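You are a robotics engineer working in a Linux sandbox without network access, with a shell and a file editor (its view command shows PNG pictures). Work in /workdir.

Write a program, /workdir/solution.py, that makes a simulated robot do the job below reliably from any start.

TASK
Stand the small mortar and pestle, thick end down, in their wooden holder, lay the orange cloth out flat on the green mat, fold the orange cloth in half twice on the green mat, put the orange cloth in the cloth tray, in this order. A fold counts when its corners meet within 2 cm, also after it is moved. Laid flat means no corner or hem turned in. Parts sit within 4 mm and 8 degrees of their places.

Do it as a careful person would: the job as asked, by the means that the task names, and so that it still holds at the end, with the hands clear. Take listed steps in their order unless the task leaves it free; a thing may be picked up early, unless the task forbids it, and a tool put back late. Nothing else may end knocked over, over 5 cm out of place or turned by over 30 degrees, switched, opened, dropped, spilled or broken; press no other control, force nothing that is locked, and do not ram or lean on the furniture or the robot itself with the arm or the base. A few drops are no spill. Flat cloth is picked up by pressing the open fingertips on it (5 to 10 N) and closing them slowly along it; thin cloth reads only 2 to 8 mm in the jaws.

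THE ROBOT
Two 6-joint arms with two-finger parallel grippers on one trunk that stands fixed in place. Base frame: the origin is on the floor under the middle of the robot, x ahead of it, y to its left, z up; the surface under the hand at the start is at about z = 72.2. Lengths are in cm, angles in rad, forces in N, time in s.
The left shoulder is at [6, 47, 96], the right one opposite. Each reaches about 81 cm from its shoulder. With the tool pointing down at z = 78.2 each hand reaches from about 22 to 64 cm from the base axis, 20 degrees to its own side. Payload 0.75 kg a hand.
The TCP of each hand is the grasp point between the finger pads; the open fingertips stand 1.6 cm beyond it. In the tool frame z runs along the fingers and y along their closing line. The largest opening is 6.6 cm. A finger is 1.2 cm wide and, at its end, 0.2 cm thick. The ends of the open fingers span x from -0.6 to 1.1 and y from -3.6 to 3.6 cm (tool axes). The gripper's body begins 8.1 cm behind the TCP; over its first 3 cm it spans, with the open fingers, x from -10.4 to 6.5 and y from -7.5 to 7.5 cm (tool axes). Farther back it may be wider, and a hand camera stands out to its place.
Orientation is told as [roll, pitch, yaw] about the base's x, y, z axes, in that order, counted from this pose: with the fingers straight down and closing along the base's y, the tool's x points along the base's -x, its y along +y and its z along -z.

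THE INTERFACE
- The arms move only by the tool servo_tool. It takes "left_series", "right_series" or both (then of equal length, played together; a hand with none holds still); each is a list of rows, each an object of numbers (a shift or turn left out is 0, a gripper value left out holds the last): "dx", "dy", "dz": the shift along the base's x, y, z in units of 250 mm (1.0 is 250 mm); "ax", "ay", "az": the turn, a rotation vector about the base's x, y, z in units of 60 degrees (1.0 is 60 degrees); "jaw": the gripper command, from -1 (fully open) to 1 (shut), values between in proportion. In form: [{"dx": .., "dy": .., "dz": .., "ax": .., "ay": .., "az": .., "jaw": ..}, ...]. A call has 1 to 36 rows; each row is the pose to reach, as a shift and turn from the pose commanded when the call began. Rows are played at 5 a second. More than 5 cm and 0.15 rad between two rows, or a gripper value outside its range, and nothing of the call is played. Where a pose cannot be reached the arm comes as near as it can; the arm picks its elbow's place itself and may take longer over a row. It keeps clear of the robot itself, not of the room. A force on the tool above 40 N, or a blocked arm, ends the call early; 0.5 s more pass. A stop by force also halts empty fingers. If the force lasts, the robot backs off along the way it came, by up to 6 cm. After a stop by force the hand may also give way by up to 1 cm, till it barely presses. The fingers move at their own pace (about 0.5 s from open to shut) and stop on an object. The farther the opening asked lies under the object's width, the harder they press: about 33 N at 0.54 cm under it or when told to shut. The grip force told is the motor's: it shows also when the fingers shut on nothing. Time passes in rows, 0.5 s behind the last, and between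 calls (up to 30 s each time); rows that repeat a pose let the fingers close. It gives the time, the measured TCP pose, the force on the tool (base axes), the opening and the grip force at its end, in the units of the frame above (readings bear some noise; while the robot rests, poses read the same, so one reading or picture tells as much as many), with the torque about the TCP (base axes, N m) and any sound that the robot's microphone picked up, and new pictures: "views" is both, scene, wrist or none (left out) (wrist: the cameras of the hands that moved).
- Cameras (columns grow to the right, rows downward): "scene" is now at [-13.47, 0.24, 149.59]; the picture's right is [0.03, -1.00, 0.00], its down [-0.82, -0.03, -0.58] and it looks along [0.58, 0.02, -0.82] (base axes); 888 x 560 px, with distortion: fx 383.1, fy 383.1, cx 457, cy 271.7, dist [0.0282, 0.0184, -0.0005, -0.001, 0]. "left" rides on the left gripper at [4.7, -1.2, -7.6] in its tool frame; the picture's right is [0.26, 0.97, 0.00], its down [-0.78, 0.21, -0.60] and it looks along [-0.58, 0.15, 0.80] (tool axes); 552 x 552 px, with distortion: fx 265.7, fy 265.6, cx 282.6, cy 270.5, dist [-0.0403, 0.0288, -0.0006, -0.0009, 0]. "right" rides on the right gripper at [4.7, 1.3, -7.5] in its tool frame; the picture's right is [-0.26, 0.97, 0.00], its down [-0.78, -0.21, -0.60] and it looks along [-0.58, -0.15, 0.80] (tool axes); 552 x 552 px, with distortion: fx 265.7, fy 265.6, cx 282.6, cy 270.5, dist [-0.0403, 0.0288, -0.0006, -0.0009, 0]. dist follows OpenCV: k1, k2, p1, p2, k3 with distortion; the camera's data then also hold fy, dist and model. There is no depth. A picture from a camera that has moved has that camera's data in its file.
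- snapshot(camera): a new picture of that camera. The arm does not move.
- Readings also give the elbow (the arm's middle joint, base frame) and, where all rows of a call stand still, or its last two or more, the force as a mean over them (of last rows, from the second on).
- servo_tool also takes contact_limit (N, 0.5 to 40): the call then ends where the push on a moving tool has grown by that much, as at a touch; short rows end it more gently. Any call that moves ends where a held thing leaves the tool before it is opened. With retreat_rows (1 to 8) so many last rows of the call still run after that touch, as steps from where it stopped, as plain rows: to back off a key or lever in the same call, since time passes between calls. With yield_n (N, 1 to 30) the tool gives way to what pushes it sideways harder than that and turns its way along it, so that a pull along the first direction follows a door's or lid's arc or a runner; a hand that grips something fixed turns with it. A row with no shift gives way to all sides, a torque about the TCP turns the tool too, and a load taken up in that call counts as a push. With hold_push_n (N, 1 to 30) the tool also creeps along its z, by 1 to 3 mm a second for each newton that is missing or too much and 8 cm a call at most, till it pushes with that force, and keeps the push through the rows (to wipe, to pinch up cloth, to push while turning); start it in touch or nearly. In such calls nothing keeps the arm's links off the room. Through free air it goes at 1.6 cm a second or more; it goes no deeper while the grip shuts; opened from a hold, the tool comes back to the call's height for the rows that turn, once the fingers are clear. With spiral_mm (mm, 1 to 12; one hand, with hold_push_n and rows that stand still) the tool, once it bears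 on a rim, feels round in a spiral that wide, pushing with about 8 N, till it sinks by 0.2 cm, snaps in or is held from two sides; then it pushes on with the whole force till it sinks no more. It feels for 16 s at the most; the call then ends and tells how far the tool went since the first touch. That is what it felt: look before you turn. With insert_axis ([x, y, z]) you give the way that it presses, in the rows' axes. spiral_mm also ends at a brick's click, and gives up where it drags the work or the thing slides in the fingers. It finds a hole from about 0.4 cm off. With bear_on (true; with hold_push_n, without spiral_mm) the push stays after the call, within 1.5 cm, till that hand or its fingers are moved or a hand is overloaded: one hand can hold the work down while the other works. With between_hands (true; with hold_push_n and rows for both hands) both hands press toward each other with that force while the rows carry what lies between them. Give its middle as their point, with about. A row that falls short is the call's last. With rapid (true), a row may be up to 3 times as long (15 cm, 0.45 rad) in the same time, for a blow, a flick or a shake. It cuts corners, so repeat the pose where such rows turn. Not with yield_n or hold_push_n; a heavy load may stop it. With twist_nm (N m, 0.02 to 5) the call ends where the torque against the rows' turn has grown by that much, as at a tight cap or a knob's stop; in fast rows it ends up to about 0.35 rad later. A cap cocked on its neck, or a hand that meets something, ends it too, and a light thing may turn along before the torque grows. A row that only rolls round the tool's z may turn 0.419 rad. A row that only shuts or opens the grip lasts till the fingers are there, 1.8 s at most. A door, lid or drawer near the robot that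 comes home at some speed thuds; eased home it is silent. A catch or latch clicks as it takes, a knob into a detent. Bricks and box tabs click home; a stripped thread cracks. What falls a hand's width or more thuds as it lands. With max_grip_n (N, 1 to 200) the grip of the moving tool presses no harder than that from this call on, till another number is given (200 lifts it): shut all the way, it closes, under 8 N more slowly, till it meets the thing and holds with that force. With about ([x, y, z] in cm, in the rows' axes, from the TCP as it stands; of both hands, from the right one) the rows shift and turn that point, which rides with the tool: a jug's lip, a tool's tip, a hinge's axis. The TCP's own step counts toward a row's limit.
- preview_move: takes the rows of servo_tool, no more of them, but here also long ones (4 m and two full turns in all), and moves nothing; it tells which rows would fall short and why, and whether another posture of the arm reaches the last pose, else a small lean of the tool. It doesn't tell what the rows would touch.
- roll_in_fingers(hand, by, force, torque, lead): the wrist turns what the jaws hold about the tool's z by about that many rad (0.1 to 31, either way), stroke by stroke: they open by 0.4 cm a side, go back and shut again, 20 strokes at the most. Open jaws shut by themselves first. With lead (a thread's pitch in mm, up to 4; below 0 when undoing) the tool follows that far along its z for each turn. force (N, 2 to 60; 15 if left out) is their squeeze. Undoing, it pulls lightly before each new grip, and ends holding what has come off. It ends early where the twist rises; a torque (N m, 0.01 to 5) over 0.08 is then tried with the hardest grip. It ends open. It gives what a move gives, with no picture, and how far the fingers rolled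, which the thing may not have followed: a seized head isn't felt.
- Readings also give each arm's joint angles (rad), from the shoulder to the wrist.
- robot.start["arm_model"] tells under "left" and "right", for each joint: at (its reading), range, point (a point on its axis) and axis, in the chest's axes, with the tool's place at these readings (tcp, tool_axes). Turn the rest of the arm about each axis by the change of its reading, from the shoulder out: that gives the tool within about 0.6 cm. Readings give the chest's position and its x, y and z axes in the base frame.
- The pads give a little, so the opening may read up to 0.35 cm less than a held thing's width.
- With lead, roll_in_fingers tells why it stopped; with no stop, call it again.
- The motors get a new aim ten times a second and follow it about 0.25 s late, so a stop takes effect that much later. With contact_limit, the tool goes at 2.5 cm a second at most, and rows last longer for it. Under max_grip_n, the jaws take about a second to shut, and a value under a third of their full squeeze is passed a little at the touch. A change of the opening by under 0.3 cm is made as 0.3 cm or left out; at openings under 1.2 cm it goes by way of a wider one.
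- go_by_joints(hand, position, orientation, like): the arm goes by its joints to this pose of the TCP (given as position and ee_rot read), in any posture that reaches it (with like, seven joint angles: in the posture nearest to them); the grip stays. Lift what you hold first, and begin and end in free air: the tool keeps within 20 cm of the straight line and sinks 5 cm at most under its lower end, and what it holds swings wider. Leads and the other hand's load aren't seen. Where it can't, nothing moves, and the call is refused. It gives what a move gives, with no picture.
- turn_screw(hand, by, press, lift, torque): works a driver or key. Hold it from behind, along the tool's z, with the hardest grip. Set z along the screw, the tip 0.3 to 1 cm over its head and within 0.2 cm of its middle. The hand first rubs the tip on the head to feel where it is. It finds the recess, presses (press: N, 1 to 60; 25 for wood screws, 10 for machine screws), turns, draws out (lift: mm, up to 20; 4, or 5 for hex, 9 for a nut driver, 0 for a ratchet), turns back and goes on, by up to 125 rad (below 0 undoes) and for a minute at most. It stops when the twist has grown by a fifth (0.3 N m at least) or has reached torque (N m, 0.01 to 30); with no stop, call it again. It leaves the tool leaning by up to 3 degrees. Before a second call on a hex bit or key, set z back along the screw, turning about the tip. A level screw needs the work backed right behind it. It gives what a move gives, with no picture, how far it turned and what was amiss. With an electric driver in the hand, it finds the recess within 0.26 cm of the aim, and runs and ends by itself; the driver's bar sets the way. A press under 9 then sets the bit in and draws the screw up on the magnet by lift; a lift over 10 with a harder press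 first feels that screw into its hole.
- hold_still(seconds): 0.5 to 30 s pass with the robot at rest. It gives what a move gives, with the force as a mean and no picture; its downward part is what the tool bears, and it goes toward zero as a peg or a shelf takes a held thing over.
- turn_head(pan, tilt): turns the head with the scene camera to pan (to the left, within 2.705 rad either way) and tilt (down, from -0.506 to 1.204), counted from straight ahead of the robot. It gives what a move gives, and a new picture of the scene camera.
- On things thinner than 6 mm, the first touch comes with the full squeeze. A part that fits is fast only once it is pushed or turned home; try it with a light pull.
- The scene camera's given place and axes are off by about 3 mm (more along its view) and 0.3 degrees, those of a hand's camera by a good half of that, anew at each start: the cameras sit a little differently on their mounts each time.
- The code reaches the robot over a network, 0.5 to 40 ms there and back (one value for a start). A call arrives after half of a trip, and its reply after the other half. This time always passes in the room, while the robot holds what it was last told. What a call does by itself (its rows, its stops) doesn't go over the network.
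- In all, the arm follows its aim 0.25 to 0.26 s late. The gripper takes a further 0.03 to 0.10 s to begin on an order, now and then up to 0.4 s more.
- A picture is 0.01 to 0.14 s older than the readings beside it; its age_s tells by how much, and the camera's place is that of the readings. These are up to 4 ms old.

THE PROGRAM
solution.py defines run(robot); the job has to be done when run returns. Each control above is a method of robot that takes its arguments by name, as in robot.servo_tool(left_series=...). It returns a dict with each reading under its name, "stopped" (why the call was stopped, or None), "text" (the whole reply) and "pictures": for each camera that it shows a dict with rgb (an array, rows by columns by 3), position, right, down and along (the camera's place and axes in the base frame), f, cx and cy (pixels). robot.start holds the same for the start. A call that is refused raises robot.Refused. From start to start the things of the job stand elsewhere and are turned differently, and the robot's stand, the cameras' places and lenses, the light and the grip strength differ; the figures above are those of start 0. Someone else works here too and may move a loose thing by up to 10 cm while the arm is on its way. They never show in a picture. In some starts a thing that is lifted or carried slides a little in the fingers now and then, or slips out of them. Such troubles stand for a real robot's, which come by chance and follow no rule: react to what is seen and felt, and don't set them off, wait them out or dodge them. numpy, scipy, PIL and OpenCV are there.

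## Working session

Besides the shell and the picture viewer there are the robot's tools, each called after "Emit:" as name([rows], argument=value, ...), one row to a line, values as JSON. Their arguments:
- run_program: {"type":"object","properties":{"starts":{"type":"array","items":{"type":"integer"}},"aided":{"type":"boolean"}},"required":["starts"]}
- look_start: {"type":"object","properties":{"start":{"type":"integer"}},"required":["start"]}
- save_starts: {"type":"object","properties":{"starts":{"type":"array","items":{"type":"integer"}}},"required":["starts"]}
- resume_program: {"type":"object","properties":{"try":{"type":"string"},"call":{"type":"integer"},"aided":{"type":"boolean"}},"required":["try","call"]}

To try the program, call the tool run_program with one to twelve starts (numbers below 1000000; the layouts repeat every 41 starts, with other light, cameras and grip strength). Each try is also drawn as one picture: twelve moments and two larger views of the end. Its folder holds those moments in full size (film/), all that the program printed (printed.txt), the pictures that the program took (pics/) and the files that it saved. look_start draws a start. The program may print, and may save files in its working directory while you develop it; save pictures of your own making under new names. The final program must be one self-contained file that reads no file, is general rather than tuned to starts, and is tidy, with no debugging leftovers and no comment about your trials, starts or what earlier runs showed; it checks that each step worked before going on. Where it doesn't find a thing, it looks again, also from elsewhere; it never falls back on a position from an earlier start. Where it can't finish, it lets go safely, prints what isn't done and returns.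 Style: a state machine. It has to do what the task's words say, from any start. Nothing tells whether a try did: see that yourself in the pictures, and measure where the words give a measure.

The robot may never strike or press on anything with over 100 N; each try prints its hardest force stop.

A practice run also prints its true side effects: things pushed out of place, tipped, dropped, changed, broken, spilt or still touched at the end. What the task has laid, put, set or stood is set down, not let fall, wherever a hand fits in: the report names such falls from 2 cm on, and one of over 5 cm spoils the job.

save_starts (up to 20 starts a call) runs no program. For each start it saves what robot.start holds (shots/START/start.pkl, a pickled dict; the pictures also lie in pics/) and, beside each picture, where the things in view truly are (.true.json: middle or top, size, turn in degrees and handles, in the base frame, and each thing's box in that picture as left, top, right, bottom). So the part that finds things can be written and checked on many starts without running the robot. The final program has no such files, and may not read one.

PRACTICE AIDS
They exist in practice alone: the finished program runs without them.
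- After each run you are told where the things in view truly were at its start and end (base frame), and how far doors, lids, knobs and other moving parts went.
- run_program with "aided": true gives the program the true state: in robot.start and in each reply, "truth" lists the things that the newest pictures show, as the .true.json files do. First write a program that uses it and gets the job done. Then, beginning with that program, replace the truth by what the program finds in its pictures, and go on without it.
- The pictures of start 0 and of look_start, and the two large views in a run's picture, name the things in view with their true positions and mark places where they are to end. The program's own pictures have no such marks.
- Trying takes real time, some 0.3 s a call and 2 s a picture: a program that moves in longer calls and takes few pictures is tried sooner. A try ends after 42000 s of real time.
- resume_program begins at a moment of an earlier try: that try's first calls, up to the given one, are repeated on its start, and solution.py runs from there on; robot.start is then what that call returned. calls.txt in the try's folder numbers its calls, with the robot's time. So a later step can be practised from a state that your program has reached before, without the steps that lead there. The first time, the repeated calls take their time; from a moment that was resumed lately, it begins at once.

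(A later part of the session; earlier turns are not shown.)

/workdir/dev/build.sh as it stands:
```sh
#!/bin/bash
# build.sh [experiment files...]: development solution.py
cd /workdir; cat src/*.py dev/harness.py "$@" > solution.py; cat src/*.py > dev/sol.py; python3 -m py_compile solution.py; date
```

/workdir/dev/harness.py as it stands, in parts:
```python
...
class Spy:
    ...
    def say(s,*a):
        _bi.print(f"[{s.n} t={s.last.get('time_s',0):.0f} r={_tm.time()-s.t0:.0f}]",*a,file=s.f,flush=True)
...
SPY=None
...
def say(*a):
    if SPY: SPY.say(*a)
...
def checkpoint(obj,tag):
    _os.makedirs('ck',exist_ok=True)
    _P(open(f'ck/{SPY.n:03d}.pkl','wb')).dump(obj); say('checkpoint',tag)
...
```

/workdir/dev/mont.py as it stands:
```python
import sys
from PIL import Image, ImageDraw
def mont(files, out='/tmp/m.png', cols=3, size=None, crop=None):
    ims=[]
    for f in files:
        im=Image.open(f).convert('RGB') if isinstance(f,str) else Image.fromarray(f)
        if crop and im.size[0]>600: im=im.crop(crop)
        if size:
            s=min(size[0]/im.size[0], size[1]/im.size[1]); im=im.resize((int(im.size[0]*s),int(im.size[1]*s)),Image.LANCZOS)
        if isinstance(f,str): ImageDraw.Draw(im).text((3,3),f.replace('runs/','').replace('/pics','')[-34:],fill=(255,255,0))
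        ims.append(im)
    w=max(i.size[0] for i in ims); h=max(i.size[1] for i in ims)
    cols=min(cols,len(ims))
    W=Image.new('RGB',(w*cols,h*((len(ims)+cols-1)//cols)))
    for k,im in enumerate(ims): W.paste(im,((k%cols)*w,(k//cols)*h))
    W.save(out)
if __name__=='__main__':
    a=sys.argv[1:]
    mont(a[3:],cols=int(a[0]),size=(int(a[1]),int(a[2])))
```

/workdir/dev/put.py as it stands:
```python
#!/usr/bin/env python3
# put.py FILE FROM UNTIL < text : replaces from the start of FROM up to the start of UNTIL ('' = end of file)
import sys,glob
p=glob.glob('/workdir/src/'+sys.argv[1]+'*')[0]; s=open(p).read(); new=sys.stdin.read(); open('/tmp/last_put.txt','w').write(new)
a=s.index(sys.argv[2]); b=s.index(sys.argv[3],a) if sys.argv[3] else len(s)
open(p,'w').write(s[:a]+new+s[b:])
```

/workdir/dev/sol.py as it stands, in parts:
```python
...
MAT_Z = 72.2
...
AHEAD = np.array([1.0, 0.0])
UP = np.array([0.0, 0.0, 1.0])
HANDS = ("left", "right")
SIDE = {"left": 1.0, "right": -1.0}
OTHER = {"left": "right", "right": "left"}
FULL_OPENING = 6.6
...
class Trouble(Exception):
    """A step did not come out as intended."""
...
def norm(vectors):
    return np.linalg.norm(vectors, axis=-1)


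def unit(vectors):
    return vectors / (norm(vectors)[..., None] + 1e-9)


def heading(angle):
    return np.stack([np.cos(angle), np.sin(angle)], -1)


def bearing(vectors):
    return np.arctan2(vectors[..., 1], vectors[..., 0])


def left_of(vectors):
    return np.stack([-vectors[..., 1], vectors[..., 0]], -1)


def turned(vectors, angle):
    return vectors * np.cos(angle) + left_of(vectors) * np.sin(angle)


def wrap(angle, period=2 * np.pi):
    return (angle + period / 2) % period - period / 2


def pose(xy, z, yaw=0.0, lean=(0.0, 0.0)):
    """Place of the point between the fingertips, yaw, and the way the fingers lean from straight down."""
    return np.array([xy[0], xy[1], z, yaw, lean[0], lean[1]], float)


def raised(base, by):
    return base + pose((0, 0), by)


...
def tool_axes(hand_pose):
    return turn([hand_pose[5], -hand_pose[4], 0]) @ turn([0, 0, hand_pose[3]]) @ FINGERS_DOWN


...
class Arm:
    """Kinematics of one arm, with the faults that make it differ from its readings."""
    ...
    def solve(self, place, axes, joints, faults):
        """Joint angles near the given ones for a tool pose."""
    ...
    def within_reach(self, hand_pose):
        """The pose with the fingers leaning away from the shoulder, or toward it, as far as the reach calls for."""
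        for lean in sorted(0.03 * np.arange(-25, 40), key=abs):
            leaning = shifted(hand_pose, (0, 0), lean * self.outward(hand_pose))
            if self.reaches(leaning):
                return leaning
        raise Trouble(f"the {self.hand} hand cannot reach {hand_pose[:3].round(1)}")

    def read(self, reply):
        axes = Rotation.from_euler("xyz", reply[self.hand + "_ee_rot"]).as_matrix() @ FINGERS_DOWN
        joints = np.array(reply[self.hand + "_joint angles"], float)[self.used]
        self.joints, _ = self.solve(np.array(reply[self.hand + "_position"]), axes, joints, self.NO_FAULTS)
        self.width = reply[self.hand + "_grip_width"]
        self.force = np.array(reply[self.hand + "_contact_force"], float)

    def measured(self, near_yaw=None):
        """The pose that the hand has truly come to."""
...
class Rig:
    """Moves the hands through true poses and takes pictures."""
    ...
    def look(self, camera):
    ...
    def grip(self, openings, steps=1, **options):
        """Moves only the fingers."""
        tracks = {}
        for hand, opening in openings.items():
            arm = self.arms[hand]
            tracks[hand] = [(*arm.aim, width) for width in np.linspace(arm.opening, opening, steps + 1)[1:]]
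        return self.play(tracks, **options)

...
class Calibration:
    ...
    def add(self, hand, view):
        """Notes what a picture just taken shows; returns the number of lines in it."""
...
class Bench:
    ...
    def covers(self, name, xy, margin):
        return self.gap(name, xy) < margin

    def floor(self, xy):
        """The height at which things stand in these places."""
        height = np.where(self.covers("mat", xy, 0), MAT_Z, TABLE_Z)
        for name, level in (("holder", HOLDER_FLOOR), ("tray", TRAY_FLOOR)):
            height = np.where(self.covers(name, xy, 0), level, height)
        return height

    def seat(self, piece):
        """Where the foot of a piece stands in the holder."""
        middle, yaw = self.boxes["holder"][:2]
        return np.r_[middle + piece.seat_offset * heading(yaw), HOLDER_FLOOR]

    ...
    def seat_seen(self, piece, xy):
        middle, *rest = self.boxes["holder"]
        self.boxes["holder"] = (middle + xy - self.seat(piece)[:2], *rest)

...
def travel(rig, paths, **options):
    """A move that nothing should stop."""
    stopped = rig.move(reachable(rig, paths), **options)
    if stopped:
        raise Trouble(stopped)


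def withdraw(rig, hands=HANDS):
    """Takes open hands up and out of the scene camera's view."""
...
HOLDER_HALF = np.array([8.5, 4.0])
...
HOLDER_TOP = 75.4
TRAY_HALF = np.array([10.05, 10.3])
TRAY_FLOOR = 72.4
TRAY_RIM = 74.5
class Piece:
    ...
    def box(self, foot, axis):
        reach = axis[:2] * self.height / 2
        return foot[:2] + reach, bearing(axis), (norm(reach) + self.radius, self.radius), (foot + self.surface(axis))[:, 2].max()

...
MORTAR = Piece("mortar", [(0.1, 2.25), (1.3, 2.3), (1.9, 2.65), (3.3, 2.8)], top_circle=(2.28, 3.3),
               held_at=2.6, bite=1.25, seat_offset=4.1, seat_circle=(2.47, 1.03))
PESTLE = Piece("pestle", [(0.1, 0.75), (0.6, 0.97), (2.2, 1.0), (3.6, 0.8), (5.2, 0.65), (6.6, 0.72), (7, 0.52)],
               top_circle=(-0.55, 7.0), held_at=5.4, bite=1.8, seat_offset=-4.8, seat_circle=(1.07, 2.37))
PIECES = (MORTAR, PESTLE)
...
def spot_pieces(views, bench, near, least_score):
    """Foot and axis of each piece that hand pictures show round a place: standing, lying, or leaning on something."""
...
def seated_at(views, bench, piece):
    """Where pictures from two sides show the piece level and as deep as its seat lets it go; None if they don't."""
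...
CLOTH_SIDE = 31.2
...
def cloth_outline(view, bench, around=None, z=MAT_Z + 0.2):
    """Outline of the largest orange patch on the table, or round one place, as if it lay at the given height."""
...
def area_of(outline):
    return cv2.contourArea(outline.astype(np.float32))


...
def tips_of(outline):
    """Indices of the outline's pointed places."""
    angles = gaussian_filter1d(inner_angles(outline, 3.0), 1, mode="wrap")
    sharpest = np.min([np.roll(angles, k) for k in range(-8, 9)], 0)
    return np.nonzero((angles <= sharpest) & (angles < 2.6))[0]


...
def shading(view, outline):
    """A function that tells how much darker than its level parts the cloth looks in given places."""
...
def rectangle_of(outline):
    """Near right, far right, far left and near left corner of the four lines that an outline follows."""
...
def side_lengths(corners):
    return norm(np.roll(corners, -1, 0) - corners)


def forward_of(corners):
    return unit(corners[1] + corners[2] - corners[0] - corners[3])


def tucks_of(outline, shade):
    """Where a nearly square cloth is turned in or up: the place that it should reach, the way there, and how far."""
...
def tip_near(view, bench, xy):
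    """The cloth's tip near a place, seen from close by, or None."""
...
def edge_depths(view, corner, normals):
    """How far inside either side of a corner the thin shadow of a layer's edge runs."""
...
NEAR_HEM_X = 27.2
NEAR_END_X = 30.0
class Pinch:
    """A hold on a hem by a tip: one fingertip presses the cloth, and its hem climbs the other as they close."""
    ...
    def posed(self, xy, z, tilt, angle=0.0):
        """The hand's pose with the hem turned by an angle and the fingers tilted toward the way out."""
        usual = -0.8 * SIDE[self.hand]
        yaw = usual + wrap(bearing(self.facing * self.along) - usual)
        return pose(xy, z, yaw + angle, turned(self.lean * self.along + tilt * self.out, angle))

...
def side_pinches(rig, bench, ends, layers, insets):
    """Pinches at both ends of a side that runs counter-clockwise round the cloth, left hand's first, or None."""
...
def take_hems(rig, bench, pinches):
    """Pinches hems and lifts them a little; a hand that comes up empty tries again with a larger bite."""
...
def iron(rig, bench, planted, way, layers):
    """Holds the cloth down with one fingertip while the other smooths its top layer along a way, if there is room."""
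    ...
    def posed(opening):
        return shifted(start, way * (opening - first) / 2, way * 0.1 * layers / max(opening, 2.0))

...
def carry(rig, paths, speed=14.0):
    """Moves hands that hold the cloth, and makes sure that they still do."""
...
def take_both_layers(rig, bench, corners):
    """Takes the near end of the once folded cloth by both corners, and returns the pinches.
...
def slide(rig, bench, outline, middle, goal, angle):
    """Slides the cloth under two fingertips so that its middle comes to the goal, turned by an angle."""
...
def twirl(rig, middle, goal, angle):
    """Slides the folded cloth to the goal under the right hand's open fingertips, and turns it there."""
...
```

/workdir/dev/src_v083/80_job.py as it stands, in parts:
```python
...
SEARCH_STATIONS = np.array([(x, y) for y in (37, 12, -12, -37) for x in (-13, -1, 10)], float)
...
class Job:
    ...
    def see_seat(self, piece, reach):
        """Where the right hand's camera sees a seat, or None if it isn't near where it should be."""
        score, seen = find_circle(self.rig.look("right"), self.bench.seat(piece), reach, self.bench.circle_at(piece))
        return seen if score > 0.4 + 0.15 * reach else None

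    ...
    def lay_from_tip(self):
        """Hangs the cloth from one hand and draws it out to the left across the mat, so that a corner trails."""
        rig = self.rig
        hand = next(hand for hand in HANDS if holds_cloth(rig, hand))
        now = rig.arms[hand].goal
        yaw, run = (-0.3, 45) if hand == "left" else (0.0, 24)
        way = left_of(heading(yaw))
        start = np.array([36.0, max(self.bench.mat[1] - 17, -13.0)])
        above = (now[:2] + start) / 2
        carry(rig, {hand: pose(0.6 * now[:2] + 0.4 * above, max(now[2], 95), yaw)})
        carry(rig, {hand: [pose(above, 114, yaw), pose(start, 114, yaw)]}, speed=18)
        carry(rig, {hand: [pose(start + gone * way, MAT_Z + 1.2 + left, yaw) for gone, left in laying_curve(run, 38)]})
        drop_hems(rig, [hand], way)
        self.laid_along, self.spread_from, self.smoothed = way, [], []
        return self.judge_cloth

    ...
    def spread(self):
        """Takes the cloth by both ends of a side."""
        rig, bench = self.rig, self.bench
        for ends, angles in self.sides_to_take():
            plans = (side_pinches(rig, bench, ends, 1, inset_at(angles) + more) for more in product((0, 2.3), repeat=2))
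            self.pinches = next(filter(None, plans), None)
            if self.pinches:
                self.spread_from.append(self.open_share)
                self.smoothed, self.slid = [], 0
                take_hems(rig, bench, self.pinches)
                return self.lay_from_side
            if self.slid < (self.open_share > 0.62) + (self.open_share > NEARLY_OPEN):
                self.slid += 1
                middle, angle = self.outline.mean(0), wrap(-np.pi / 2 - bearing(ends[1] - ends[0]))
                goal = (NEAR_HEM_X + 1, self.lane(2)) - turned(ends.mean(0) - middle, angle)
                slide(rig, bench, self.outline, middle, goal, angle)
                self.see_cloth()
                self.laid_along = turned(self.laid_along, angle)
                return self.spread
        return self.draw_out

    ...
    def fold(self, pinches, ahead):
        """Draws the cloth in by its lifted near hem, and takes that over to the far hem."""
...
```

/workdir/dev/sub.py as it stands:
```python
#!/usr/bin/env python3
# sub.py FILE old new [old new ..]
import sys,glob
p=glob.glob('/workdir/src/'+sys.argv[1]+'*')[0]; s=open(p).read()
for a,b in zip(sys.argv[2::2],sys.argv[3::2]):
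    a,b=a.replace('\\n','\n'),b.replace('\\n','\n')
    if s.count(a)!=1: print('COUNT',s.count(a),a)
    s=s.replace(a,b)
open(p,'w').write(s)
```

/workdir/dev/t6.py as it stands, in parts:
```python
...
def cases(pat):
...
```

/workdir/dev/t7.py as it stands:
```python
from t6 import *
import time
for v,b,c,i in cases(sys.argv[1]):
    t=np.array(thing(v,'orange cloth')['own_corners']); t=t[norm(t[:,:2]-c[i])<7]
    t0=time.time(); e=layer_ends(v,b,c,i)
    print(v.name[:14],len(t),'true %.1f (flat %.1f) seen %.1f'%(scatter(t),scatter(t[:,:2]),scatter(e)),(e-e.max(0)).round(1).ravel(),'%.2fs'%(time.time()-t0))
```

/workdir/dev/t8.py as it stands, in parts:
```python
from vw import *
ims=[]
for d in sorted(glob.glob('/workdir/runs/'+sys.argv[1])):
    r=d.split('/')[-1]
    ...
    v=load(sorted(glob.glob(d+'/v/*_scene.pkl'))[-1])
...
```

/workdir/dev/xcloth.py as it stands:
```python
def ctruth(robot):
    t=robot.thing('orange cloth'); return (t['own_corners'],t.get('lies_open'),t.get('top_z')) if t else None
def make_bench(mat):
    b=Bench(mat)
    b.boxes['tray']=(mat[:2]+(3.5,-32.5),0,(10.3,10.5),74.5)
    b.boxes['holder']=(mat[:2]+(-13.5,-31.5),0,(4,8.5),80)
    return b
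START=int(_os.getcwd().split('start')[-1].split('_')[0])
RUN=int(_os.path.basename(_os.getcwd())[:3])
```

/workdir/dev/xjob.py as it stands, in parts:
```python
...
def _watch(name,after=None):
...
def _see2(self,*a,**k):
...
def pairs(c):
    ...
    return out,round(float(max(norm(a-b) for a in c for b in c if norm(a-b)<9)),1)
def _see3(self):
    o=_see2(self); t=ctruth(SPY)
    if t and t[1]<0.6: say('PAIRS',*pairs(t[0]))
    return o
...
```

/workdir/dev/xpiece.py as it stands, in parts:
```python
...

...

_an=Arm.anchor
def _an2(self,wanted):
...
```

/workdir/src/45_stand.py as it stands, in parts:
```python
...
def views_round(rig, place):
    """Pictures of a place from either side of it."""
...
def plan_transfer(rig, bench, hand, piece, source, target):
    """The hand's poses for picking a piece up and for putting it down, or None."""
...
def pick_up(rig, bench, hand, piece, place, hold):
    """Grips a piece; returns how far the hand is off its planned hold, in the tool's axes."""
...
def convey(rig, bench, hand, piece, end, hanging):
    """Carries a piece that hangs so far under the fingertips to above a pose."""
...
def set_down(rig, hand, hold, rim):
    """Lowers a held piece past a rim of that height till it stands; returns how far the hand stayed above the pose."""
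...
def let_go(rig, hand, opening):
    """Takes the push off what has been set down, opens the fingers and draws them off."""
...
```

View /tmp/m.png

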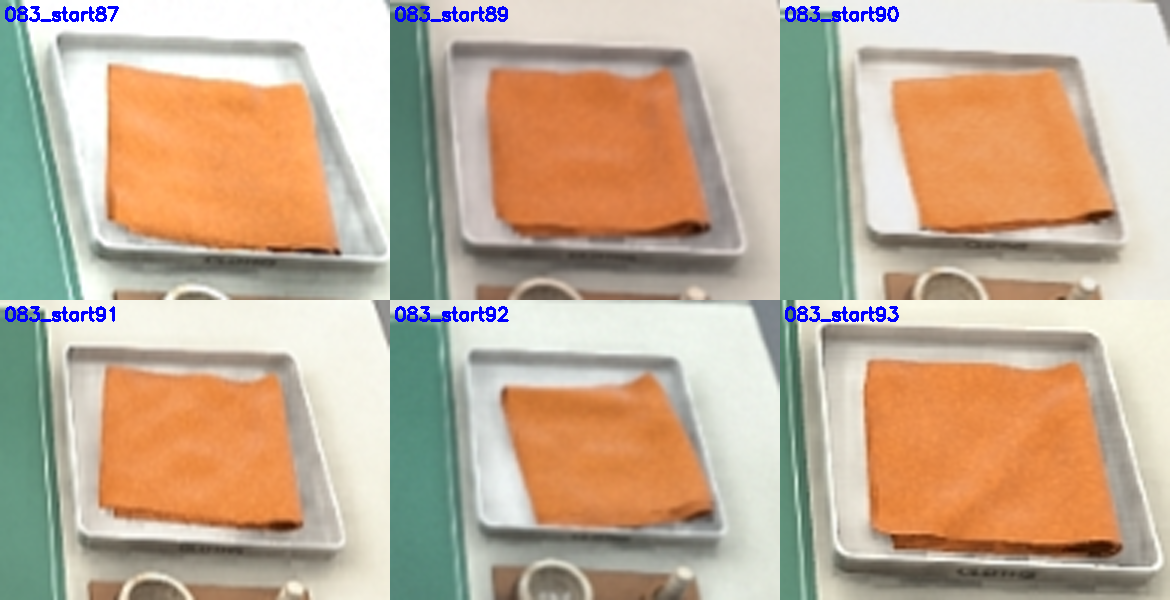

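```bash
cd /workdir
python3 dev/sub.py 50 'def tucks_of(outline, shade):' 'def tucks_of(outline, shade, darkest):' '(shade(places) > 0.21)' '(shade(places) > darkest)'
python3 dev/put.py 50 'def layer_ends' '' <<'E'
def corner_outline(view, bench, corners, i):
    """The outline round a corner in a close picture, the ways out of its two sides, and where these sides cross."""
    normals = unit(corners[i] - corners[[i - 1, i - 3]])
    outline = cloth_outline(view, bench, corners[i])
    if outline is None or norm(outline - corners[i]).min() > 4:
        raise Trouble("a corner of the cloth is missing")
    near = outline[norm(outline - corners[i]) < 4.5]
    return near, normals, np.linalg.solve(normals, (near @ normals.T).max(0))


def corner_turned_in(view, bench, corners, i):
    near, _, outer = corner_outline(view, bench, corners, i)
    return norm(near - outer).min() > 1.15


def layer_ends(view, bench, corners, i):
    """The places at a corner where a close picture shows layers to end; the last is that of the top layer."""
    near, normals, outer = corner_outline(view, bench, corners, i)
    tips = near[np.argmax(near @ (normals + 0.5 * normals[::-1]).T, 0)]
    return np.vstack([tips, outer - edge_depths(view, outer, normals) @ normals])


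def corner_gap(ends, covered):
    """How far apart the layers' ends lie, among themselves and from a corner that was seen before they covered it."""
    gap = norm(ends[:, None] - ends).max()
    return gap if covered is None else max(gap, norm(ends - covered).max() - 0.4)


E
python3 dev/sub.py 60 'def twirl(rig, middle, goal, angle):' 'def twirl(rig, bench, middle, goal, angle):' 'bearing(arm.outward(middle)), MAT_Z + 3 * LAYER' 'bearing(arm.outward(middle)), bench.floor(middle) + 3 * LAYER'
python3 dev/put.py 80 'HEAP_TOP = 80.0' '    def set_up' <<'E'
HEAP_TOP = 80.0
NEARLY_OPEN = 0.86
CREASE_X = 26.0
FOLD_INSET = 1.6
STRIP_GAP = 1.3
PACKET_GAP = 1.7
ALLOWED_GAP = 2.0
MOST_REFOLDS = 7
MOST_TROUBLES = 14
MOST_STATES = 220


class Job:
    """The state machine: each state is a method that returns the next state, or None at the end."""

    def __init__(self, robot):
        self.rig = Rig(robot)
        self.bench = None
        self.dice = np.random.default_rng(1)
        self.troubles = []
        self.places, self.taken_from = {}, None
        self.outline, self.shade, self.open_share = None, None, 0.0
        self.laid_along, self.pinches = np.zeros(2), None
        self.spread_from, self.smoothed, self.slid, self.rounds = [], [], 0, 0
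        self.covered_corners, self.packet_gap, self.refolds = {}, None, 0
        self.nudges, self.in_tray = 0, False

    @property
    def unseated(self):
        return [piece for piece in PIECES if not self.bench or piece not in self.bench.seated]

    @property
    def tucks(self):
        return tucks_of(self.outline, self.shade, 0.21 + 0.02 * max(0, self.rounds - 9))

    # ------------------------------------------------------------ getting ready

E
python3 dev/sub.py 80 '        rig = self.rig\n        withdraw(rig)\n        for pan' '        rig = self.rig\n        rig.scene_shift = np.zeros(3)\n        withdraw(rig)\n        for pan' \
  'tucks = tucks_of(self.outline, self.shade)' 'tucks = self.tucks' 'for end, way, depth in tucks_of(self.outline, self.shade):' 'for end, way, depth in self.tucks:'
python3 dev/put.py 80 '    def find_fixture' '    def find_piece' <<'E'
    def seek(self, name, finder, asides):
        """Looks for a thing with the head, and failing that with the hands; returns the find and its picture."""
        rig = self.rig
        withdraw(rig)
        for station in [None, *product(asides, (-10, 0, 8))]:
            camera = "scene" if station is None else "left" if station[0] > 0 else "right"
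            if station:
                withdraw(rig, [OTHER[camera]])
                travel(rig, {camera: pose(self.bench.mat[:2] + station[::-1], 96, -0.26 * SIDE[camera])})
            view = rig.look(camera)
            found = finder(view, self.bench)
            if found is not None:
                return found, view
        raise Trouble(f"the {name} is not in sight")

    def find_fixture(self, name, finder, half, top):
        self.bench.boxes[name] = (*self.seek(name, finder, [-30])[0], half, top)

    def see_cloth(self, z=MAT_Z + 0.2):
        self.outline, view = self.seek("cloth", partial(cloth_outline, z=z), [36, 5, -30])
        self.shade = shading(view, self.outline)
        self.open_share = area_of(self.outline) / CLOTH_SIDE ** 2
        return self.outline

    def survey(self):
        """Notes where the holder, the tray and the cloth are."""
        if PESTLE in self.unseated:
            self.find_fixture("holder", find_holder, HOLDER_HALF, HOLDER_TOP)
        if not self.in_tray:
            self.find_fixture("tray", find_tray, TRAY_HALF, TRAY_RIM)
        middle, size, angle = cv2.minAreaRect(self.see_cloth().astype(np.float32))
        self.bench.boxes["cloth"] = (middle, np.radians(angle), np.divide(size, 2), HEAP_TOP)
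        return self.find_piece

    # ------------------------------------------------------------ standing the mortar and the pestle

    def note(self, piece, foot, axis):
        self.places[piece] = foot, axis
        self.bench.boxes[piece.name] = piece.box(foot, axis)

    def locate(self, piece):
        """Looks for a piece where it was last, then all over the table, till it has been seen from close by."""
        last = [self.bench.boxes[piece.name][0]] if piece in self.places else []
        for least_score, xy in product((0.42, 0.3), last + list(self.bench.mat[:2] + SEARCH_STATIONS)):
            for _ in range(3):
                found = spot_pieces(views_round(self.rig, xy), self.bench, xy, least_score)
                for each in found.keys() & self.unseated:
                    self.note(each, *found[each])
                if piece not in found:
                    break
                looked_at, xy = xy, self.bench.boxes[piece.name][0]
                if norm(xy - looked_at) < 3.5:
                    return found[piece]
        raise Trouble(f"the {piece.name} is not in sight")

E
python3 dev/sub.py 80 '        if not self.unseated:\n            return self.judge_cloth' '        if not self.unseated:\n            return self.check_tray if self.in_tray else self.judge_cloth'
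python3 dev/put.py 80 '    def take_piece' '    def relay_piece' <<'E'
    def take_piece(self, hand, foot, axis):
        """Picks the next piece up and brings it above a place; returns the pose for putting it there, or None."""
        rig, bench, piece = self.rig, self.bench, self.unseated[0]
        withdraw(rig, [OTHER[hand]])
        ends = plan_transfer(rig, bench, hand, piece, self.places[piece], (foot, axis))
        if ends is None:
            return None
        pick, put = ends
        put[:3] += tool_axes(put) @ pick_up(rig, bench, hand, piece, self.places[piece], pick)
        self.taken_from = hand, pick, self.places[piece]
        try:
            convey(rig, bench, hand, piece, put, put[2] - bench.floor(foot))
        finally:
            self.note(piece, foot + (rig.arms[hand].measured() - put)[:3] * (1, 1, 0), axis)
        return put

E
python3 dev/sub.py 80 '                ends = self.take_piece(hand, foot, axis)\n                if ends:\n                    set_down(self.rig, hand, ends[1], 0.0)' '                put = self.take_piece(hand, foot, axis)\n                if put is not None:\n                    set_down(self.rig, hand, put, 0.0)'
python3 dev/put.py 80 '        source = self.places[piece]' '    def draw_out' <<'E'
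        put = self.take_piece("right", bench.seat(piece), UP)
        if put is None:
            return self.relay_piece
        rim = piece.seat_circle[1]
        in_place = self.see_seat(PESTLE if piece is MORTAR else MORTAR, 0.6) is not None
        if not in_place or set_down(rig, "right", put, rim) > max(rim - 0.5, 1.7):
            return self.put_back
        let_go(rig, "right", piece.opening)
        return self.check_seat

    def put_back(self):
        """Sets the held piece down where it was taken from."""
        (hand, pick, source), piece = self.taken_from, self.unseated[0]
        convey(self.rig, self.bench, hand, piece, pick, pick[2] - self.bench.floor(source[0]))
        self.note(piece, *source)
        set_down(self.rig, hand, pick, 0.0)
        let_go(self.rig, hand, piece.opening)
        return self.find_piece

    def is_seated(self, piece):
        seen = seated_at(views_round(self.rig, self.bench.seat(piece)), self.bench, piece)
        if seen is not None:
            self.bench.seat_seen(piece, seen)
        return seen is not None

    def check_seat(self):
        piece = self.unseated[0]
        if self.is_seated(piece):
            self.bench.seated.add(piece)
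        return self.find_piece

    # ------------------------------------------------------------ laying the cloth flat

    def lane(self):
        """The y on which the cloth is laid and folded: on the mat, and near the robot's middle."""
        return np.clip(0.0, self.bench.mat[1] - 2, self.bench.mat[1] + 2)

    def view_corner(self, corners, i):
        """A picture of one of the cloth's corners from straight above it."""
        hand = "left" if i > 1 else "right"
        inward = unit(unit(corners[[i - 1, i - 3]] - corners[i]).sum(0))
        above = pose(corners[i] + 2.1 * inward, MAT_Z + 7, np.clip(bearing(inward), -2.2, 2.2))
        withdraw(self.rig, [OTHER[hand]])
        travel(self.rig, {hand: above}, openings={hand: FULL_OPENING})
        return self.rig.look(hand)

    def lies_flat(self):
        """Whether nothing is turned in; a corner that is still in doubt after smoothing is judged from close by."""
        corners, tucks = rectangle_of(self.outline), self.tucks
        doubtful = [i for place, _, depth in tucks for i in range(4) if depth < 2.2 and np.allclose(place, corners[i])]
        if len(doubtful) < len(tucks) or (doubtful and not self.smoothed):
            return False
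        return not any(corner_turned_in(self.view_corner(corners, i), self.bench, corners, i) for i in doubtful)

    def judge_cloth(self):
        """Chooses the next step toward a flat cloth; one that brings no gain gives way to a more thorough one."""
        self.see_cloth()
        self.rounds += 1
        if self.open_share > NEARLY_OPEN:
            flat = self.lies_flat()
            withdraw(self.rig)
            if flat:
                return self.centre_on_mat
            if not self.smoothed or self.smoothed[-1] < min(0.96, self.open_share - 0.015):
                return self.smooth
        stuck = len(self.spread_from) > 2 and self.open_share < min(NEARLY_OPEN, self.spread_from[-2] + 0.05)
        return self.spread if self.laid_along.any() and len(self.spread_from) < 8 and not stuck else self.draw_out

E
sed -i 's/self.lane(2)/self.lane()/' src/80_job.py
python3 dev/put.py 80 '    def line_up' '    def centre_on_mat' <<'E'
    def line_up(self, leeway):
        """Slides the flat or once folded cloth till it runs ahead from a near side where the hands have room."""
        for _ in range(4):
            corners = rectangle_of(self.outline)
            lengths, angle = side_lengths(corners), -bearing(forward_of(corners))
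            if lengths[0] < 0.7 * lengths[1]:
                angle += np.pi / 2
            near, nearer, length, lane = NEAR_HEM_X, 0.9, lengths[0], self.lane()
            if lengths.min() < 0.7 * lengths.max():
                near, nearer, length, lane = NEAR_END_X + np.clip(self.bench.mat[0] - 38, 0, 1), 0.5, lengths.max(), 0.0
            if -nearer < corners[:, 0].min() - near < leeway and abs(angle) < 0.12 and abs(corners.mean(0)[1] - lane) < 3:
                return corners
            slide(self.rig, self.bench, self.outline, corners.mean(0), np.array([near + length / 2, lane]), angle)
            self.see_cloth()
        raise Trouble("the cloth does not slide into place")

E
python3 dev/sub.py 80 '        return self.fold_once\n\n' '        return self.fold_once\n\n    # ------------------------------------------------------------ folding the cloth\n\n' \
 '(12.3 + 1.1 * layers, 2.8, 0.8)' '(13.8, 2.8, 0.8)' '        slip_out(rig, HANDS, ahead)\n' '        slip_out(rig, HANDS, ahead)\n        self.covered_corners = dict(zip((2, 1), seen[:3 - layers]))\n'
python3 dev/put.py 80 '    def fold_once' '' <<'E'
    def fold_once(self):
        corners = self.line_up(4.0)
        pinches = side_pinches(self.rig, self.bench, corners[[3, 0]], 1, [FOLD_INSET] * 2)
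        if pinches is None:
            raise Trouble("the near hem is out of reach")
        take_hems(self.rig, self.bench, pinches)
        self.fold(pinches, forward_of(corners))
        return self.check_strip

    def fold_again(self):
        corners = self.line_up(1.3)
        self.fold(take_both_layers(self.rig, self.bench, corners), forward_of(corners))
        return self.check_packet

    def fold_gap(self, width):
        """Smooths the corners that a fold has brought together, and measures how far apart they lie."""
        corners = rectangle_of(self.see_cloth())
        for i in sorted(self.covered_corners):
            way = turned(forward_of(corners), 0.6 if i == 2 else -0.6)
            iron(self.rig, self.bench, corners[i] - 7 * way, way, 2)
        corners = rectangle_of(self.see_cloth())
        if np.abs(side_lengths(corners) - [CLOTH_SIDE / 2, width] * 2).max() > 3:
            return np.inf
        return max(corner_gap(layer_ends(self.view_corner(corners, i), self.bench, corners, i), covered)
                   for i, covered in self.covered_corners.items())

    def start_over(self, laid_along):
        withdraw(self.rig)
        self.laid_along, self.packet_gap = laid_along, None
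        self.spread_from, self.smoothed, self.slid, self.rounds = [], [], 0, 0

    def check_strip(self):
        """A first fold that leaves no margin for the second is opened again."""
        if self.fold_gap(CLOTH_SIDE) < STRIP_GAP + 0.1 * self.refolds:
            withdraw(self.rig)
            return self.fold_again
        self.refolds += 1
        self.start_over(-AHEAD)
        return self.spread

    def check_packet(self):
        self.packet_gap = self.fold_gap(CLOTH_SIDE / 2)
        if self.packet_gap < PACKET_GAP + (ALLOWED_GAP - PACKET_GAP) * self.refolds / MOST_REFOLDS:
            return self.put_in_tray
        self.refolds += 1
        self.start_over(heading(-0.75 * np.pi))
        return self.draw_out

    # ------------------------------------------------------------ putting the cloth away

    def by_tray(self, ahead, aside):
        middle, yaw = self.bench.boxes["tray"][:2]
        return middle + turned(np.array([ahead, aside], float), yaw)

    def put_in_tray(self):
        """Turns the corner that all layers share toward the tray, and draws the packet over the rim by it."""
        rig, bench = self.rig, self.bench
        self.find_fixture("tray", find_tray, TRAY_HALF, TRAY_RIM)
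        corners = rectangle_of(self.see_cloth())
        entry, way = self.by_tray(-3.5, TRAY_HALF[1]), heading(bench.boxes["tray"][1] - 1.15)
        twirl(rig, bench, corners.mean(0), entry - 15.5 * way, wrap(bearing(way) - bearing(corners[0] - corners[2])) + 0.1)
        withdraw(rig)
        tip = tip_near(rig.look("scene"), bench, entry - 4.5 * way)
        if tip is None:
            raise Trouble("the folded cloth did not turn")
        pinch = Pinch("right", tip, left_of(way), way, 3, 0.0)
        pinch.bite = 3.0
        take_hems(rig, bench, [pinch])
        stations = [(entry - 2.5 * way, TRAY_RIM + 1.5, 0.0), (entry + 2 * way, TRAY_RIM + 1.5, 0.0),
                    (self.by_tray(0.5, -2), TRAY_RIM + 1.5, 0.1), (self.by_tray(3.7, -5.0), TRAY_RIM + 1, 0.35),
                    (self.by_tray(7.2, -5.6), TRAY_FLOOR + 1.2, 0.45)]
        carry(rig, {"right": [pinch.posed(xy, z, 0.0, angle) for xy, z, angle in stations]}, speed=8)
        rig.grip({"right": 2.0}, steps=2)
        travel(rig, {"right": raised(rig.arms["right"].goal, 5)}, speed=8)
        return self.check_tray

    def check_tray(self):
        """Makes sure that the cloth shows only through the tray's opening, and slides it off the rim if not."""
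        outline = self.see_cloth(TRAY_RIM)
        self.in_tray = self.bench.covers("tray", outline, 0.4).all()
        if self.in_tray:
            return self.check_holder
        if self.nudges > 2 or not self.bench.covers("tray", outline.mean(0), -5):
            raise Trouble("the cloth did not come into the tray")
        self.nudges += 1
        twirl(self.rig, self.bench, self.see_cloth(TRAY_FLOOR + 1).mean(0), self.by_tray(0, 0), 0.0)
        return self.check_tray

    def check_holder(self):
        """Makes sure that both pieces still stand in their seats."""
        for piece in PIECES:
            if not any(self.is_seated(piece) for _ in range(2)):
                self.bench.seated.remove(piece)
        return self.survey if self.unseated else None

    # ------------------------------------------------------------ trouble, and the end

    def keep_one_hold(self):
        """Opens the fingers, save those of the first hand that holds something; returns that hand."""
        holding = next((hand for hand in HANDS if holds(self.rig, hand)), None)
        self.rig.grip({hand: FULL_OPENING for hand in HANDS if hand != holding}, steps=4)
        return holding

    def clear_hands(self):
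        holding = self.keep_one_hold()
        if holding:
            unload(self.rig, holding)
        withdraw(self.rig)

    def recover(self):
        """Lays down what the hands hold, and goes on from what the cameras show."""
        holding, failed = self.keep_one_hold(), self.troubles[-1][0]
        if holding and failed in (self.relay_piece, self.seat_piece):
            return self.put_back
        if holding and failed in (self.lay_from_side, self.fold_once, self.fold_again):
            withdraw(self.rig, [OTHER[holding]])
            return self.lay_from_tip
        self.clear_hands()
        if self.unseated:
            return self.survey if self.bench else self.set_up
        self.start_over(np.zeros(2))
        return self.judge_cloth

    def work(self):
        """Goes from state to state till the job is done or has met too much trouble."""
        state = self.set_up
        for count in range(MOST_STATES):
            if len(self.troubles) > MOST_TROUBLES or count > MOST_STATES - 5:
                state = None
            try:
                if state is None:
                    return self.clear_hands()
                state = state()
            except (Trouble, self.rig.robot.Refused, *MISREADINGS) as trouble:
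                self.troubles.append((state, trouble))
                state = state and self.recover

    def not_done(self):
        missing = [f"the {piece.name} does not stand in the holder" for piece in self.unseated]
        if self.packet_gap is None or self.packet_gap > ALLOWED_GAP:
            missing.append("the cloth is not folded twice with its corners together")
        return missing + ["the cloth is not in the tray"] * (not self.in_tray)


def run(robot):
    job = Job(robot)
    job.work()
    if job.not_done():
        print("Not done:", "; ".join(job.not_done()) + ".", *[f"Last trouble: {last}." for _, last in job.troubles[-1:]])
E
python3 dev/sub.py 10 'from itertools import product' 'from functools import partial\nfrom itertools import product' '    """A step did not come out as intended."""\n' '    """A step did not come out as intended."""\n\n\n# What the geometry raises over a picture that makes no sense.\nMISREADINGS = (ValueError, IndexError, cv2.error)\n'
python3 dev/sub.py 60 'def holds_cloth(rig, hand):\n    return rig.arms[hand].opening == 0 and rig.arms[hand].width > EMPTY_WIDTH\n\n\n' '' 'EMPTY_WIDTH = 0.06\n' ''
sed -i 's/holds_cloth(/holds(/' src/*.py
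python3 dev/sub.py 45 'def holds_piece(rig, hand, piece):\n    return rig.arms[hand].opening == 0 and rig.arms[hand].width > piece.width - 0.9\n\n\n' '' 'holds_piece(rig, hand, piece)' 'holds(rig, hand, piece.width - 0.9)'
python3 dev/sub.py 30 'def withdraw(' 'def holds(rig, hand, least_width=0.06):\n    return rig.arms[hand].opening == 0 and rig.arms[hand].width > least_width\n\n\ndef withdraw('
cat >> src/45_stand.py <<'E'
def unload(rig, hand):
    """Lowers whatever a hand holds till it rests, and lets it go."""
    arm = rig.arms[hand]
    height = arm.goal[2] - MAT_Z - 1.5
    if height > 1:
        set_down(rig, hand, arm.within_reach(raised(arm.goal, -height)), np.clip(height - 2.1, 0.0, 14.0))
    let_go(rig, hand, min(arm.width + 2.5, FULL_OPENING))


E
tail -30 src/45_stand.py; python3 - <<'E'
import re
s=open('/workdir/src/80_job.py').read()
print(re.findall(r'    def (\w+)',s))
E
```

```text
def set_down(rig, hand, hold, rim):
    """Lowers a held piece past a rim of that height till it stands; returns how far the hand stayed above the pose."""
    arm = rig.arms[hand]
    rig.move({hand: raised(hold, rim + 2.1)}, speed=6)
    rig.settle([hand], 0.2 if rim else 0.6)
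    rig.move({hand: raised(hold, rim + 1.5)}, touching=True)
    unloaded = max(arm.force[2], 0.0)
    for height in np.arange(rim + 1.15, -0.8, -0.35):
        if rig.move({hand: raised(hold, height)}, touching=True) or arm.force[2] > unloaded + (9 if rim else 4):
            break
    return arm.measured()[2] - hold[2]


def let_go(rig, hand, opening):
    """Takes the push off what has been set down, opens the fingers and draws them off."""
    rig.move({hand: rig.arms[hand].measured()}, touching=True)
    rig.grip({hand: min(rig.arms[hand].width + 0.4, opening)})
    rig.grip({hand: opening}, steps=3)
    travel(rig, {hand: backed_off(rig.arms[hand].goal, 4.5)}, speed=6)


def unload(rig, hand):
    """Lowers whatever a hand holds till it rests, and lets it go."""
    arm = rig.arms[hand]
    height = arm.goal[2] - MAT_Z - 1.5
    if height > 1:
        set_down(rig, hand, arm.within_reach(raised(arm.goal, -height)), np.clip(height - 2.1, 0.0, 14.0))
    let_go(rig, hand, min(arm.width + 2.5, FULL_OPENING))


['__init__', 'unseated', 'tucks', 'set_up', 'seek', 'find_fixture', 'see_cloth', 'survey', 'note', 'locate', 'find_piece', 'take_piece', 'relay_piece', 'see_seat', 'seat_piece', 'put_back', 'is_seated', 'check_seat', 'lane', 'view_corner', 'lies_flat', 'judge_cloth', 'draw_out', 'lay_from_tip', 'sides_to_take', 'spread', 'lay_from_side', 'through', 'laying', 'smooth', 'line_up', 'centre_on_mat', 'fold', 'through', 'fold_once', 'fold_again', 'fold_gap', 'start_over', 'check_strip', 'check_packet', 'by_tray', 'put_in_tray', 'check_tray', 'check_holder', 'keep_one_hold', 'clear_hands', 'recover', 'work', 'not_done']
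```

```bash
cd /workdir
python3 dev/put.py 80 '    def work(self)' '    def not_done' <<'E'
    def step(self, state):
        try:
            return state()
        except (Trouble, self.rig.robot.Refused, *MISREADINGS) as trouble:
            self.troubles.append((state, str(trouble)))
            return self.recover

    def work(self):
        """Goes from state to state till the job is done; after too many states or troubles it only clears the hands."""
        state, count = self.set_up, 0
        while state and len(self.troubles) < MOST_TROUBLES + 3:
            count += 1
            state = self.step(state if count < MOST_STATES and len(self.troubles) < MOST_TROUBLES else self.clear_hands)

E
python3 dev/sub.py 80 'MOST_REFOLDS = 7\n' '' 'MOST_STATES = 220' 'MOST_STATES = 160' 'PACKET_GAP + (ALLOWED_GAP - PACKET_GAP) * self.refolds / MOST_REFOLDS' 'PACKET_GAP + 0.05 * self.refolds' 'return self.survey if self.unseated else None' 'return self.survey if self.unseated else self.clear_hands'
python3 - <<'E'
s=open('/workdir/dev/xjob.py').read()
s=s[:s.index('def _see3')]
s+='''def _see3(self,*a):
    o=_see2(self,*a); t=ctruth(SPY)
    if t and t[1]<0.6 and t[2]<75.5: say('PAIRS',*pairs(t[0]))
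    return o
Job.see_cloth=_see3
_watch('layer_ends'); _watch('corner_gap',lambda a:ctruth(SPY) and pairs(ctruth(SPY)[0])); _watch('corner_turned_in',lambda a:ctruth(SPY))
'''
open('/workdir/dev/xjob.py','w').write(s)
s=open('/workdir/dev/xpiece.py').read()
s=s[:s.index('_an=Arm.anchor')]+"_watch('bowl_near'); _watch('still_there')\n"
open('/workdir/dev/xpiece.py','w').write(s)
E
cat > dev/e34.py <<'E'
DEV_STATES=int(_os.environ.get('N',62)); DEV_REAL=3300
def _step(self,state):
    checkpoint((self,state.__name__),state.__name__)
    SPY.states=SPY.__dict__.get('states',0)+1
    if state.__name__ in('draw_out','spread','find_piece') and (SPY.states>DEV_STATES or _tm.time()-SPY.t0>DEV_REAL): say('CUT'); return None
    try: return state()
    except (Trouble,SPY.Refused,*MISREADINGS) as e:
        say('TROUBLE',type(e).__name__,e,'@',' '.join(f.name for f in _tb.extract_tb(e.__traceback__) if f.name not in('g','_step'))); self.troubles.append((state,str(e))); self.rig.look('scene')
        return self.recover
Job.step=_step
def drive(job,state):
    while state: state=job.step(state)
def main(robot):
    job=Job(robot); job.work(); say('NOTDONE',job.not_done())
E
cat > dev/b <<'E'
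#!/bin/bash
cd /workdir; dev/build.sh dev/xcloth.py dev/xjob.py dev/xpiece.py dev/e34.py "$@"
E
chmod +x dev/b; dev/b
cat > dev/names.py <<'E'
# undefined / unused names and long lines in the sources
import ast,builtins,glob,re
s=''.join(open(f).read() for f in sorted(glob.glob('/workdir/src/*.py'))); t=ast.parse(s)
import symtable
top=symtable.symtable(s,'x','exec'); defined={x.get_name() for x in top.get_symbols() if x.is_assigned() or x.is_imported()}
def walk(tab):
    for x in tab.get_symbols():
        n=x.get_name()
        if x.is_global() and x.is_referenced() and n not in defined and not hasattr(builtins,n): print('undefined',n,'in',tab.get_name())
    for c in tab.get_children(): walk(c)
walk(top)
for n in defined|set(re.findall(r'def (\w+)',s))|set(re.findall(r'self\.(\w+)',s)):
    if len(re.findall(r'\b'+n+r'\b',s))<2: print('unused',n)
for f in ast.walk(t):
    if isinstance(f,ast.FunctionDef):
        st={n.id for n in ast.walk(f) if isinstance(n,ast.Name) and isinstance(n.ctx,ast.Store)}|{a.arg for a in f.args.args}; ld={n.id for n in ast.walk(f) if isinstance(n,ast.Name) and isinstance(n.ctx,ast.Load)}
        if st-ld-{'_','self'}: print('unused local',f.name,st-ld-{'_','self'})
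print('lines',s.count('\n'),'over 125:',sum(len(l)>125 for l in s.split('\n')))
E
python3 dev/names.py; cd dev; sed -i 's/scatter(t),scatter(t\[:,:2\]),scatter(e)/corner_gap(t,None),corner_gap(t[:,:2],None),corner_gap(e,None)/' t7.py; python3 t7.py '08[34]*' | cut -c1-60
```

```text
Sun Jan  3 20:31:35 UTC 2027
lines 2127 over 125: 6
083_s82 310_ri 2 true 1.7 (flat 1.7) seen 1.6 [ 0.  -1.4 -0.
083_s82 311_le 2 true 1.6 (flat 1.4) seen 1.6 [-0.2 -0.7  0.
083_s83 286_ri 2 true 1.7 (flat 1.6) seen 1.5 [-0.6 -1.4 -0.
083_s83 287_le 2 true 1.2 (flat 1.2) seen 1.5 [ 0.  -0.8  0.
083_s87 317_ri 2 true 1.5 (flat 1.1) seen 0.9 [-0.2  0.  -0.
083_s87 318_le 2 true 0.2 (flat 0.1) seen 0.5 [-0.4 -0.3 -0.
083_s87 363_le 4 true 1.6 (flat 1.5) seen 0.9 [-0.6 -0.   0.
083_s88 285_ri 2 true 0.9 (flat 0.2) seen 0.4 [-0.   0.  -0.
083_s88 286_le 2 true 0.5 (flat 0.4) seen 0.4 [ 0.  -0.1  0.
083_s89 270_ri 2 true 1.0 (flat 0.8) seen 1.3 [-0.1  0.  -0.
083_s89 271_le 2 true 0.8 (flat 0.5) seen 0.8 [-0.2 -0.5  0.
083_s89 319_le 4 true 2.6 (flat 2.6) seen 2.5 [-2.   0.   0.
083_s90 255_ri 2 true 0.8 (flat 0.8) seen 1.1 [ 0.   0.   0.
083_s90 256_le 2 true 0.7 (flat 0.3) seen 0.4 [ 0.   0.   0.
083_s90 307_le 4 true 1.3 (flat 1.3) seen 1.4 [-1.2  0.  -0.
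083_s91 331_ri 2 true 0.4 (flat 0.4) seen 0.9 [-0.4 -0.8 -0.
083_s91 332_le 2 true 1.0 (flat 0.5) seen 0.9 [-0.9 -0.2 -0.
083_s91 380_le 4 true 1.5 (flat 1.5) seen 0.7 [-0.2  0.   0.
083_s92 280_ri 2 true 0.7 (flat 0.7) seen 0.6 [ 0.   0.  -0.
083_s92 281_le 2 true 3.2 (flat 3.1) seen 0.1 [-0.  -0.1 -0.
083_s92 327_le 4 true 2.7 (flat 2.7) seen 2.4 [-0.3  0.  -0.
083_s93 349_ri 2 true 0.4 (flat 0.3) seen 0.5 [ 0.   0.  -0.
083_s93 350_le 2 true 0.4 (flat 0.3) seen 0.4 [-0.4 -0.  -0.
083_s93 395_le 4 true 1.7 (flat 1.6) seen 0.9 [-0.8  0.   0.
084_s82 038_ri 2 true 1.7 (flat 1.3) seen 1.4 [ 0.  -1.4  0.
084_s82 039_le 2 true 1.4 (flat 1.2) seen 1.2 [ 0.  -0.5  0.
084_s82 091_le 4 true 2.7 (flat 2.6) seen 2.2 [-1.4 -0.4  0.
```

```bash
cd /workdir; python3 dev/vw.py 2 500 '083_start92:281_left' '083_start92:327_left'; grep -E 'PAIRS|slip_out|tip_near' runs/083_start92/log.txt | sed -n '/^\[26[0-9]/,$p' | cut -c1-220 | head -8
```

```text
[260 t=396 r=953]   tip_near   [42.85, 22.45] -> [42.65, 21.04] 
[261 t=396 r=954]   tip_near   [40.74, -9.0] -> [39.24, -9.77] 
[265 t=402 r=982]   slip_out  ['left', 'right'] [1.0, -0.06] -> None ([[38.6, -10.2, 72.8], [39.1, -9.9, 72.5], [41.4, 21.1, 73.3], [43.8, 19.3, 72.5]], 0.51, 73.9)
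[267 t=406 r=986] PAIRS [(0, 1, -0.5, -0.3, 0.3), (2, 3, -2.4, 1.8, 0.8)] 3.1
[278 t=432 r=1054] PAIRS [(1, 0, 0.4, 0.6, 0.1), (2, 3, -2.5, 1.8, 0.9)] 3.2
[288 t=456 r=1105] PAIRS [(1, 0, -0.7, 0.5, 0.1), (2, 3, -1.4, -2.4, 0.5)] 2.8
[290 t=460 r=1109]   tip_near   [29.06, -7.55] -> [29.15, -7.85] 
[297 t=472 r=1157]   tip_near   [29.83, 8.28] -> [30.14, 7.88] 
```

View /tmp/m.png

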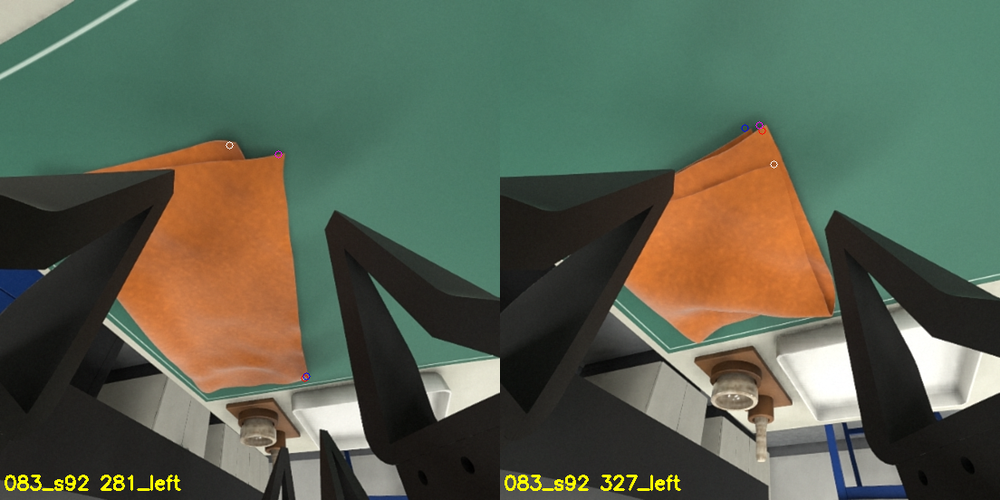

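```bash
cd /workdir/dev; python3 - <<'E'
from t6 import *
for v,b,c,i in cases('083_start92'):
    if '281' in v.name:
        near,n,outer=corner_outline(v,b,c,i); print(c,n,outer,layer_ends(v,b,c,i)); o=cloth_outline(v,b,c[i]); print(o[tips_of(o)]); print(((near-outer)@n.T)[::2].T)
E
```

```text
[[ 23.89  -7.94]
 [ 39.07 -10.43]
 [ 44.29  20.65]
 [ 29.34  22.82]] [[ 0.17  0.99]
 [ 0.99 -0.14]] [44.48 20.61] [[44.18 19.05]
 [44.18 19.05]
 [44.23 19.14]]
[[36.33 12.69]
 [42.78 12.66]
 [44.22 18.85]
 [40.58 21.25]
 [36.43 21.8 ]]
[[-4.48 -3.98 -3.49 -3.   -2.51 -2.03 -1.59 -1.57 -1.55 -1.54 -1.5  -1.31 -0.84 -0.39 -0.17 -0.06 -0.01 -0.04]
 [-0.28 -0.26 -0.29 -0.25 -0.16 -0.04 -0.07 -0.56 -1.05 -1.54 -2.04 -2.48 -2.6  -2.79 -3.22 -3.7  -4.19 -4.69]]
```

```bash
cd /workdir; python3 dev/sub.py 50 'normals + 0.5 * normals[::-1]' 'normals + 0.35 * normals[::-1]'; dev/b; cd dev; python3 t7.py '08[34]*' | cut -c1-46 | paste - -
```

```text
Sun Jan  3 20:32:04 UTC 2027
083_s82 310_ri 2 true 1.7 (flat 1.7) seen 1.6 	083_s82 311_le 2 true 1.6 (flat 1.4) seen 1.6 
083_s83 286_ri 2 true 1.7 (flat 1.6) seen 1.7 	083_s83 287_le 2 true 1.2 (flat 1.2) seen 1.6 
083_s87 317_ri 2 true 1.5 (flat 1.1) seen 1.3 	083_s87 318_le 2 true 0.2 (flat 0.1) seen 0.5 
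083_s87 363_le 4 true 1.6 (flat 1.5) seen 0.9 	083_s88 285_ri 2 true 0.9 (flat 0.2) seen 0.4 
083_s88 286_le 2 true 0.5 (flat 0.4) seen 0.4 	083_s89 270_ri 2 true 1.0 (flat 0.8) seen 1.3 
083_s89 271_le 2 true 0.8 (flat 0.5) seen 1.2 	083_s89 319_le 4 true 2.6 (flat 2.6) seen 2.7 
083_s90 255_ri 2 true 0.8 (flat 0.8) seen 1.1 	083_s90 256_le 2 true 0.7 (flat 0.3) seen 0.4 
083_s90 307_le 4 true 1.3 (flat 1.3) seen 1.4 	083_s91 331_ri 2 true 0.4 (flat 0.4) seen 0.9 
083_s91 332_le 2 true 1.0 (flat 0.5) seen 1.4 	083_s91 380_le 4 true 1.5 (flat 1.5) seen 1.4 
083_s92 280_ri 2 true 0.7 (flat 0.7) seen 1.3 	083_s92 281_le 2 true 3.2 (flat 3.1) seen 3.6 
083_s92 327_le 4 true 2.7 (flat 2.7) seen 2.5 	083_s93 349_ri 2 true 0.4 (flat 0.3) seen 0.5 
083_s93 350_le 2 true 0.4 (flat 0.3) seen 0.4 	083_s93 395_le 4 true 1.7 (flat 1.6) seen 1.9 
084_s82 038_ri 2 true 1.7 (flat 1.3) seen 1.5 	084_s82 039_le 2 true 1.4 (flat 1.2) seen 1.4 
084_s82 091_le 4 true 2.7 (flat 2.6) seen 2.2 	
```

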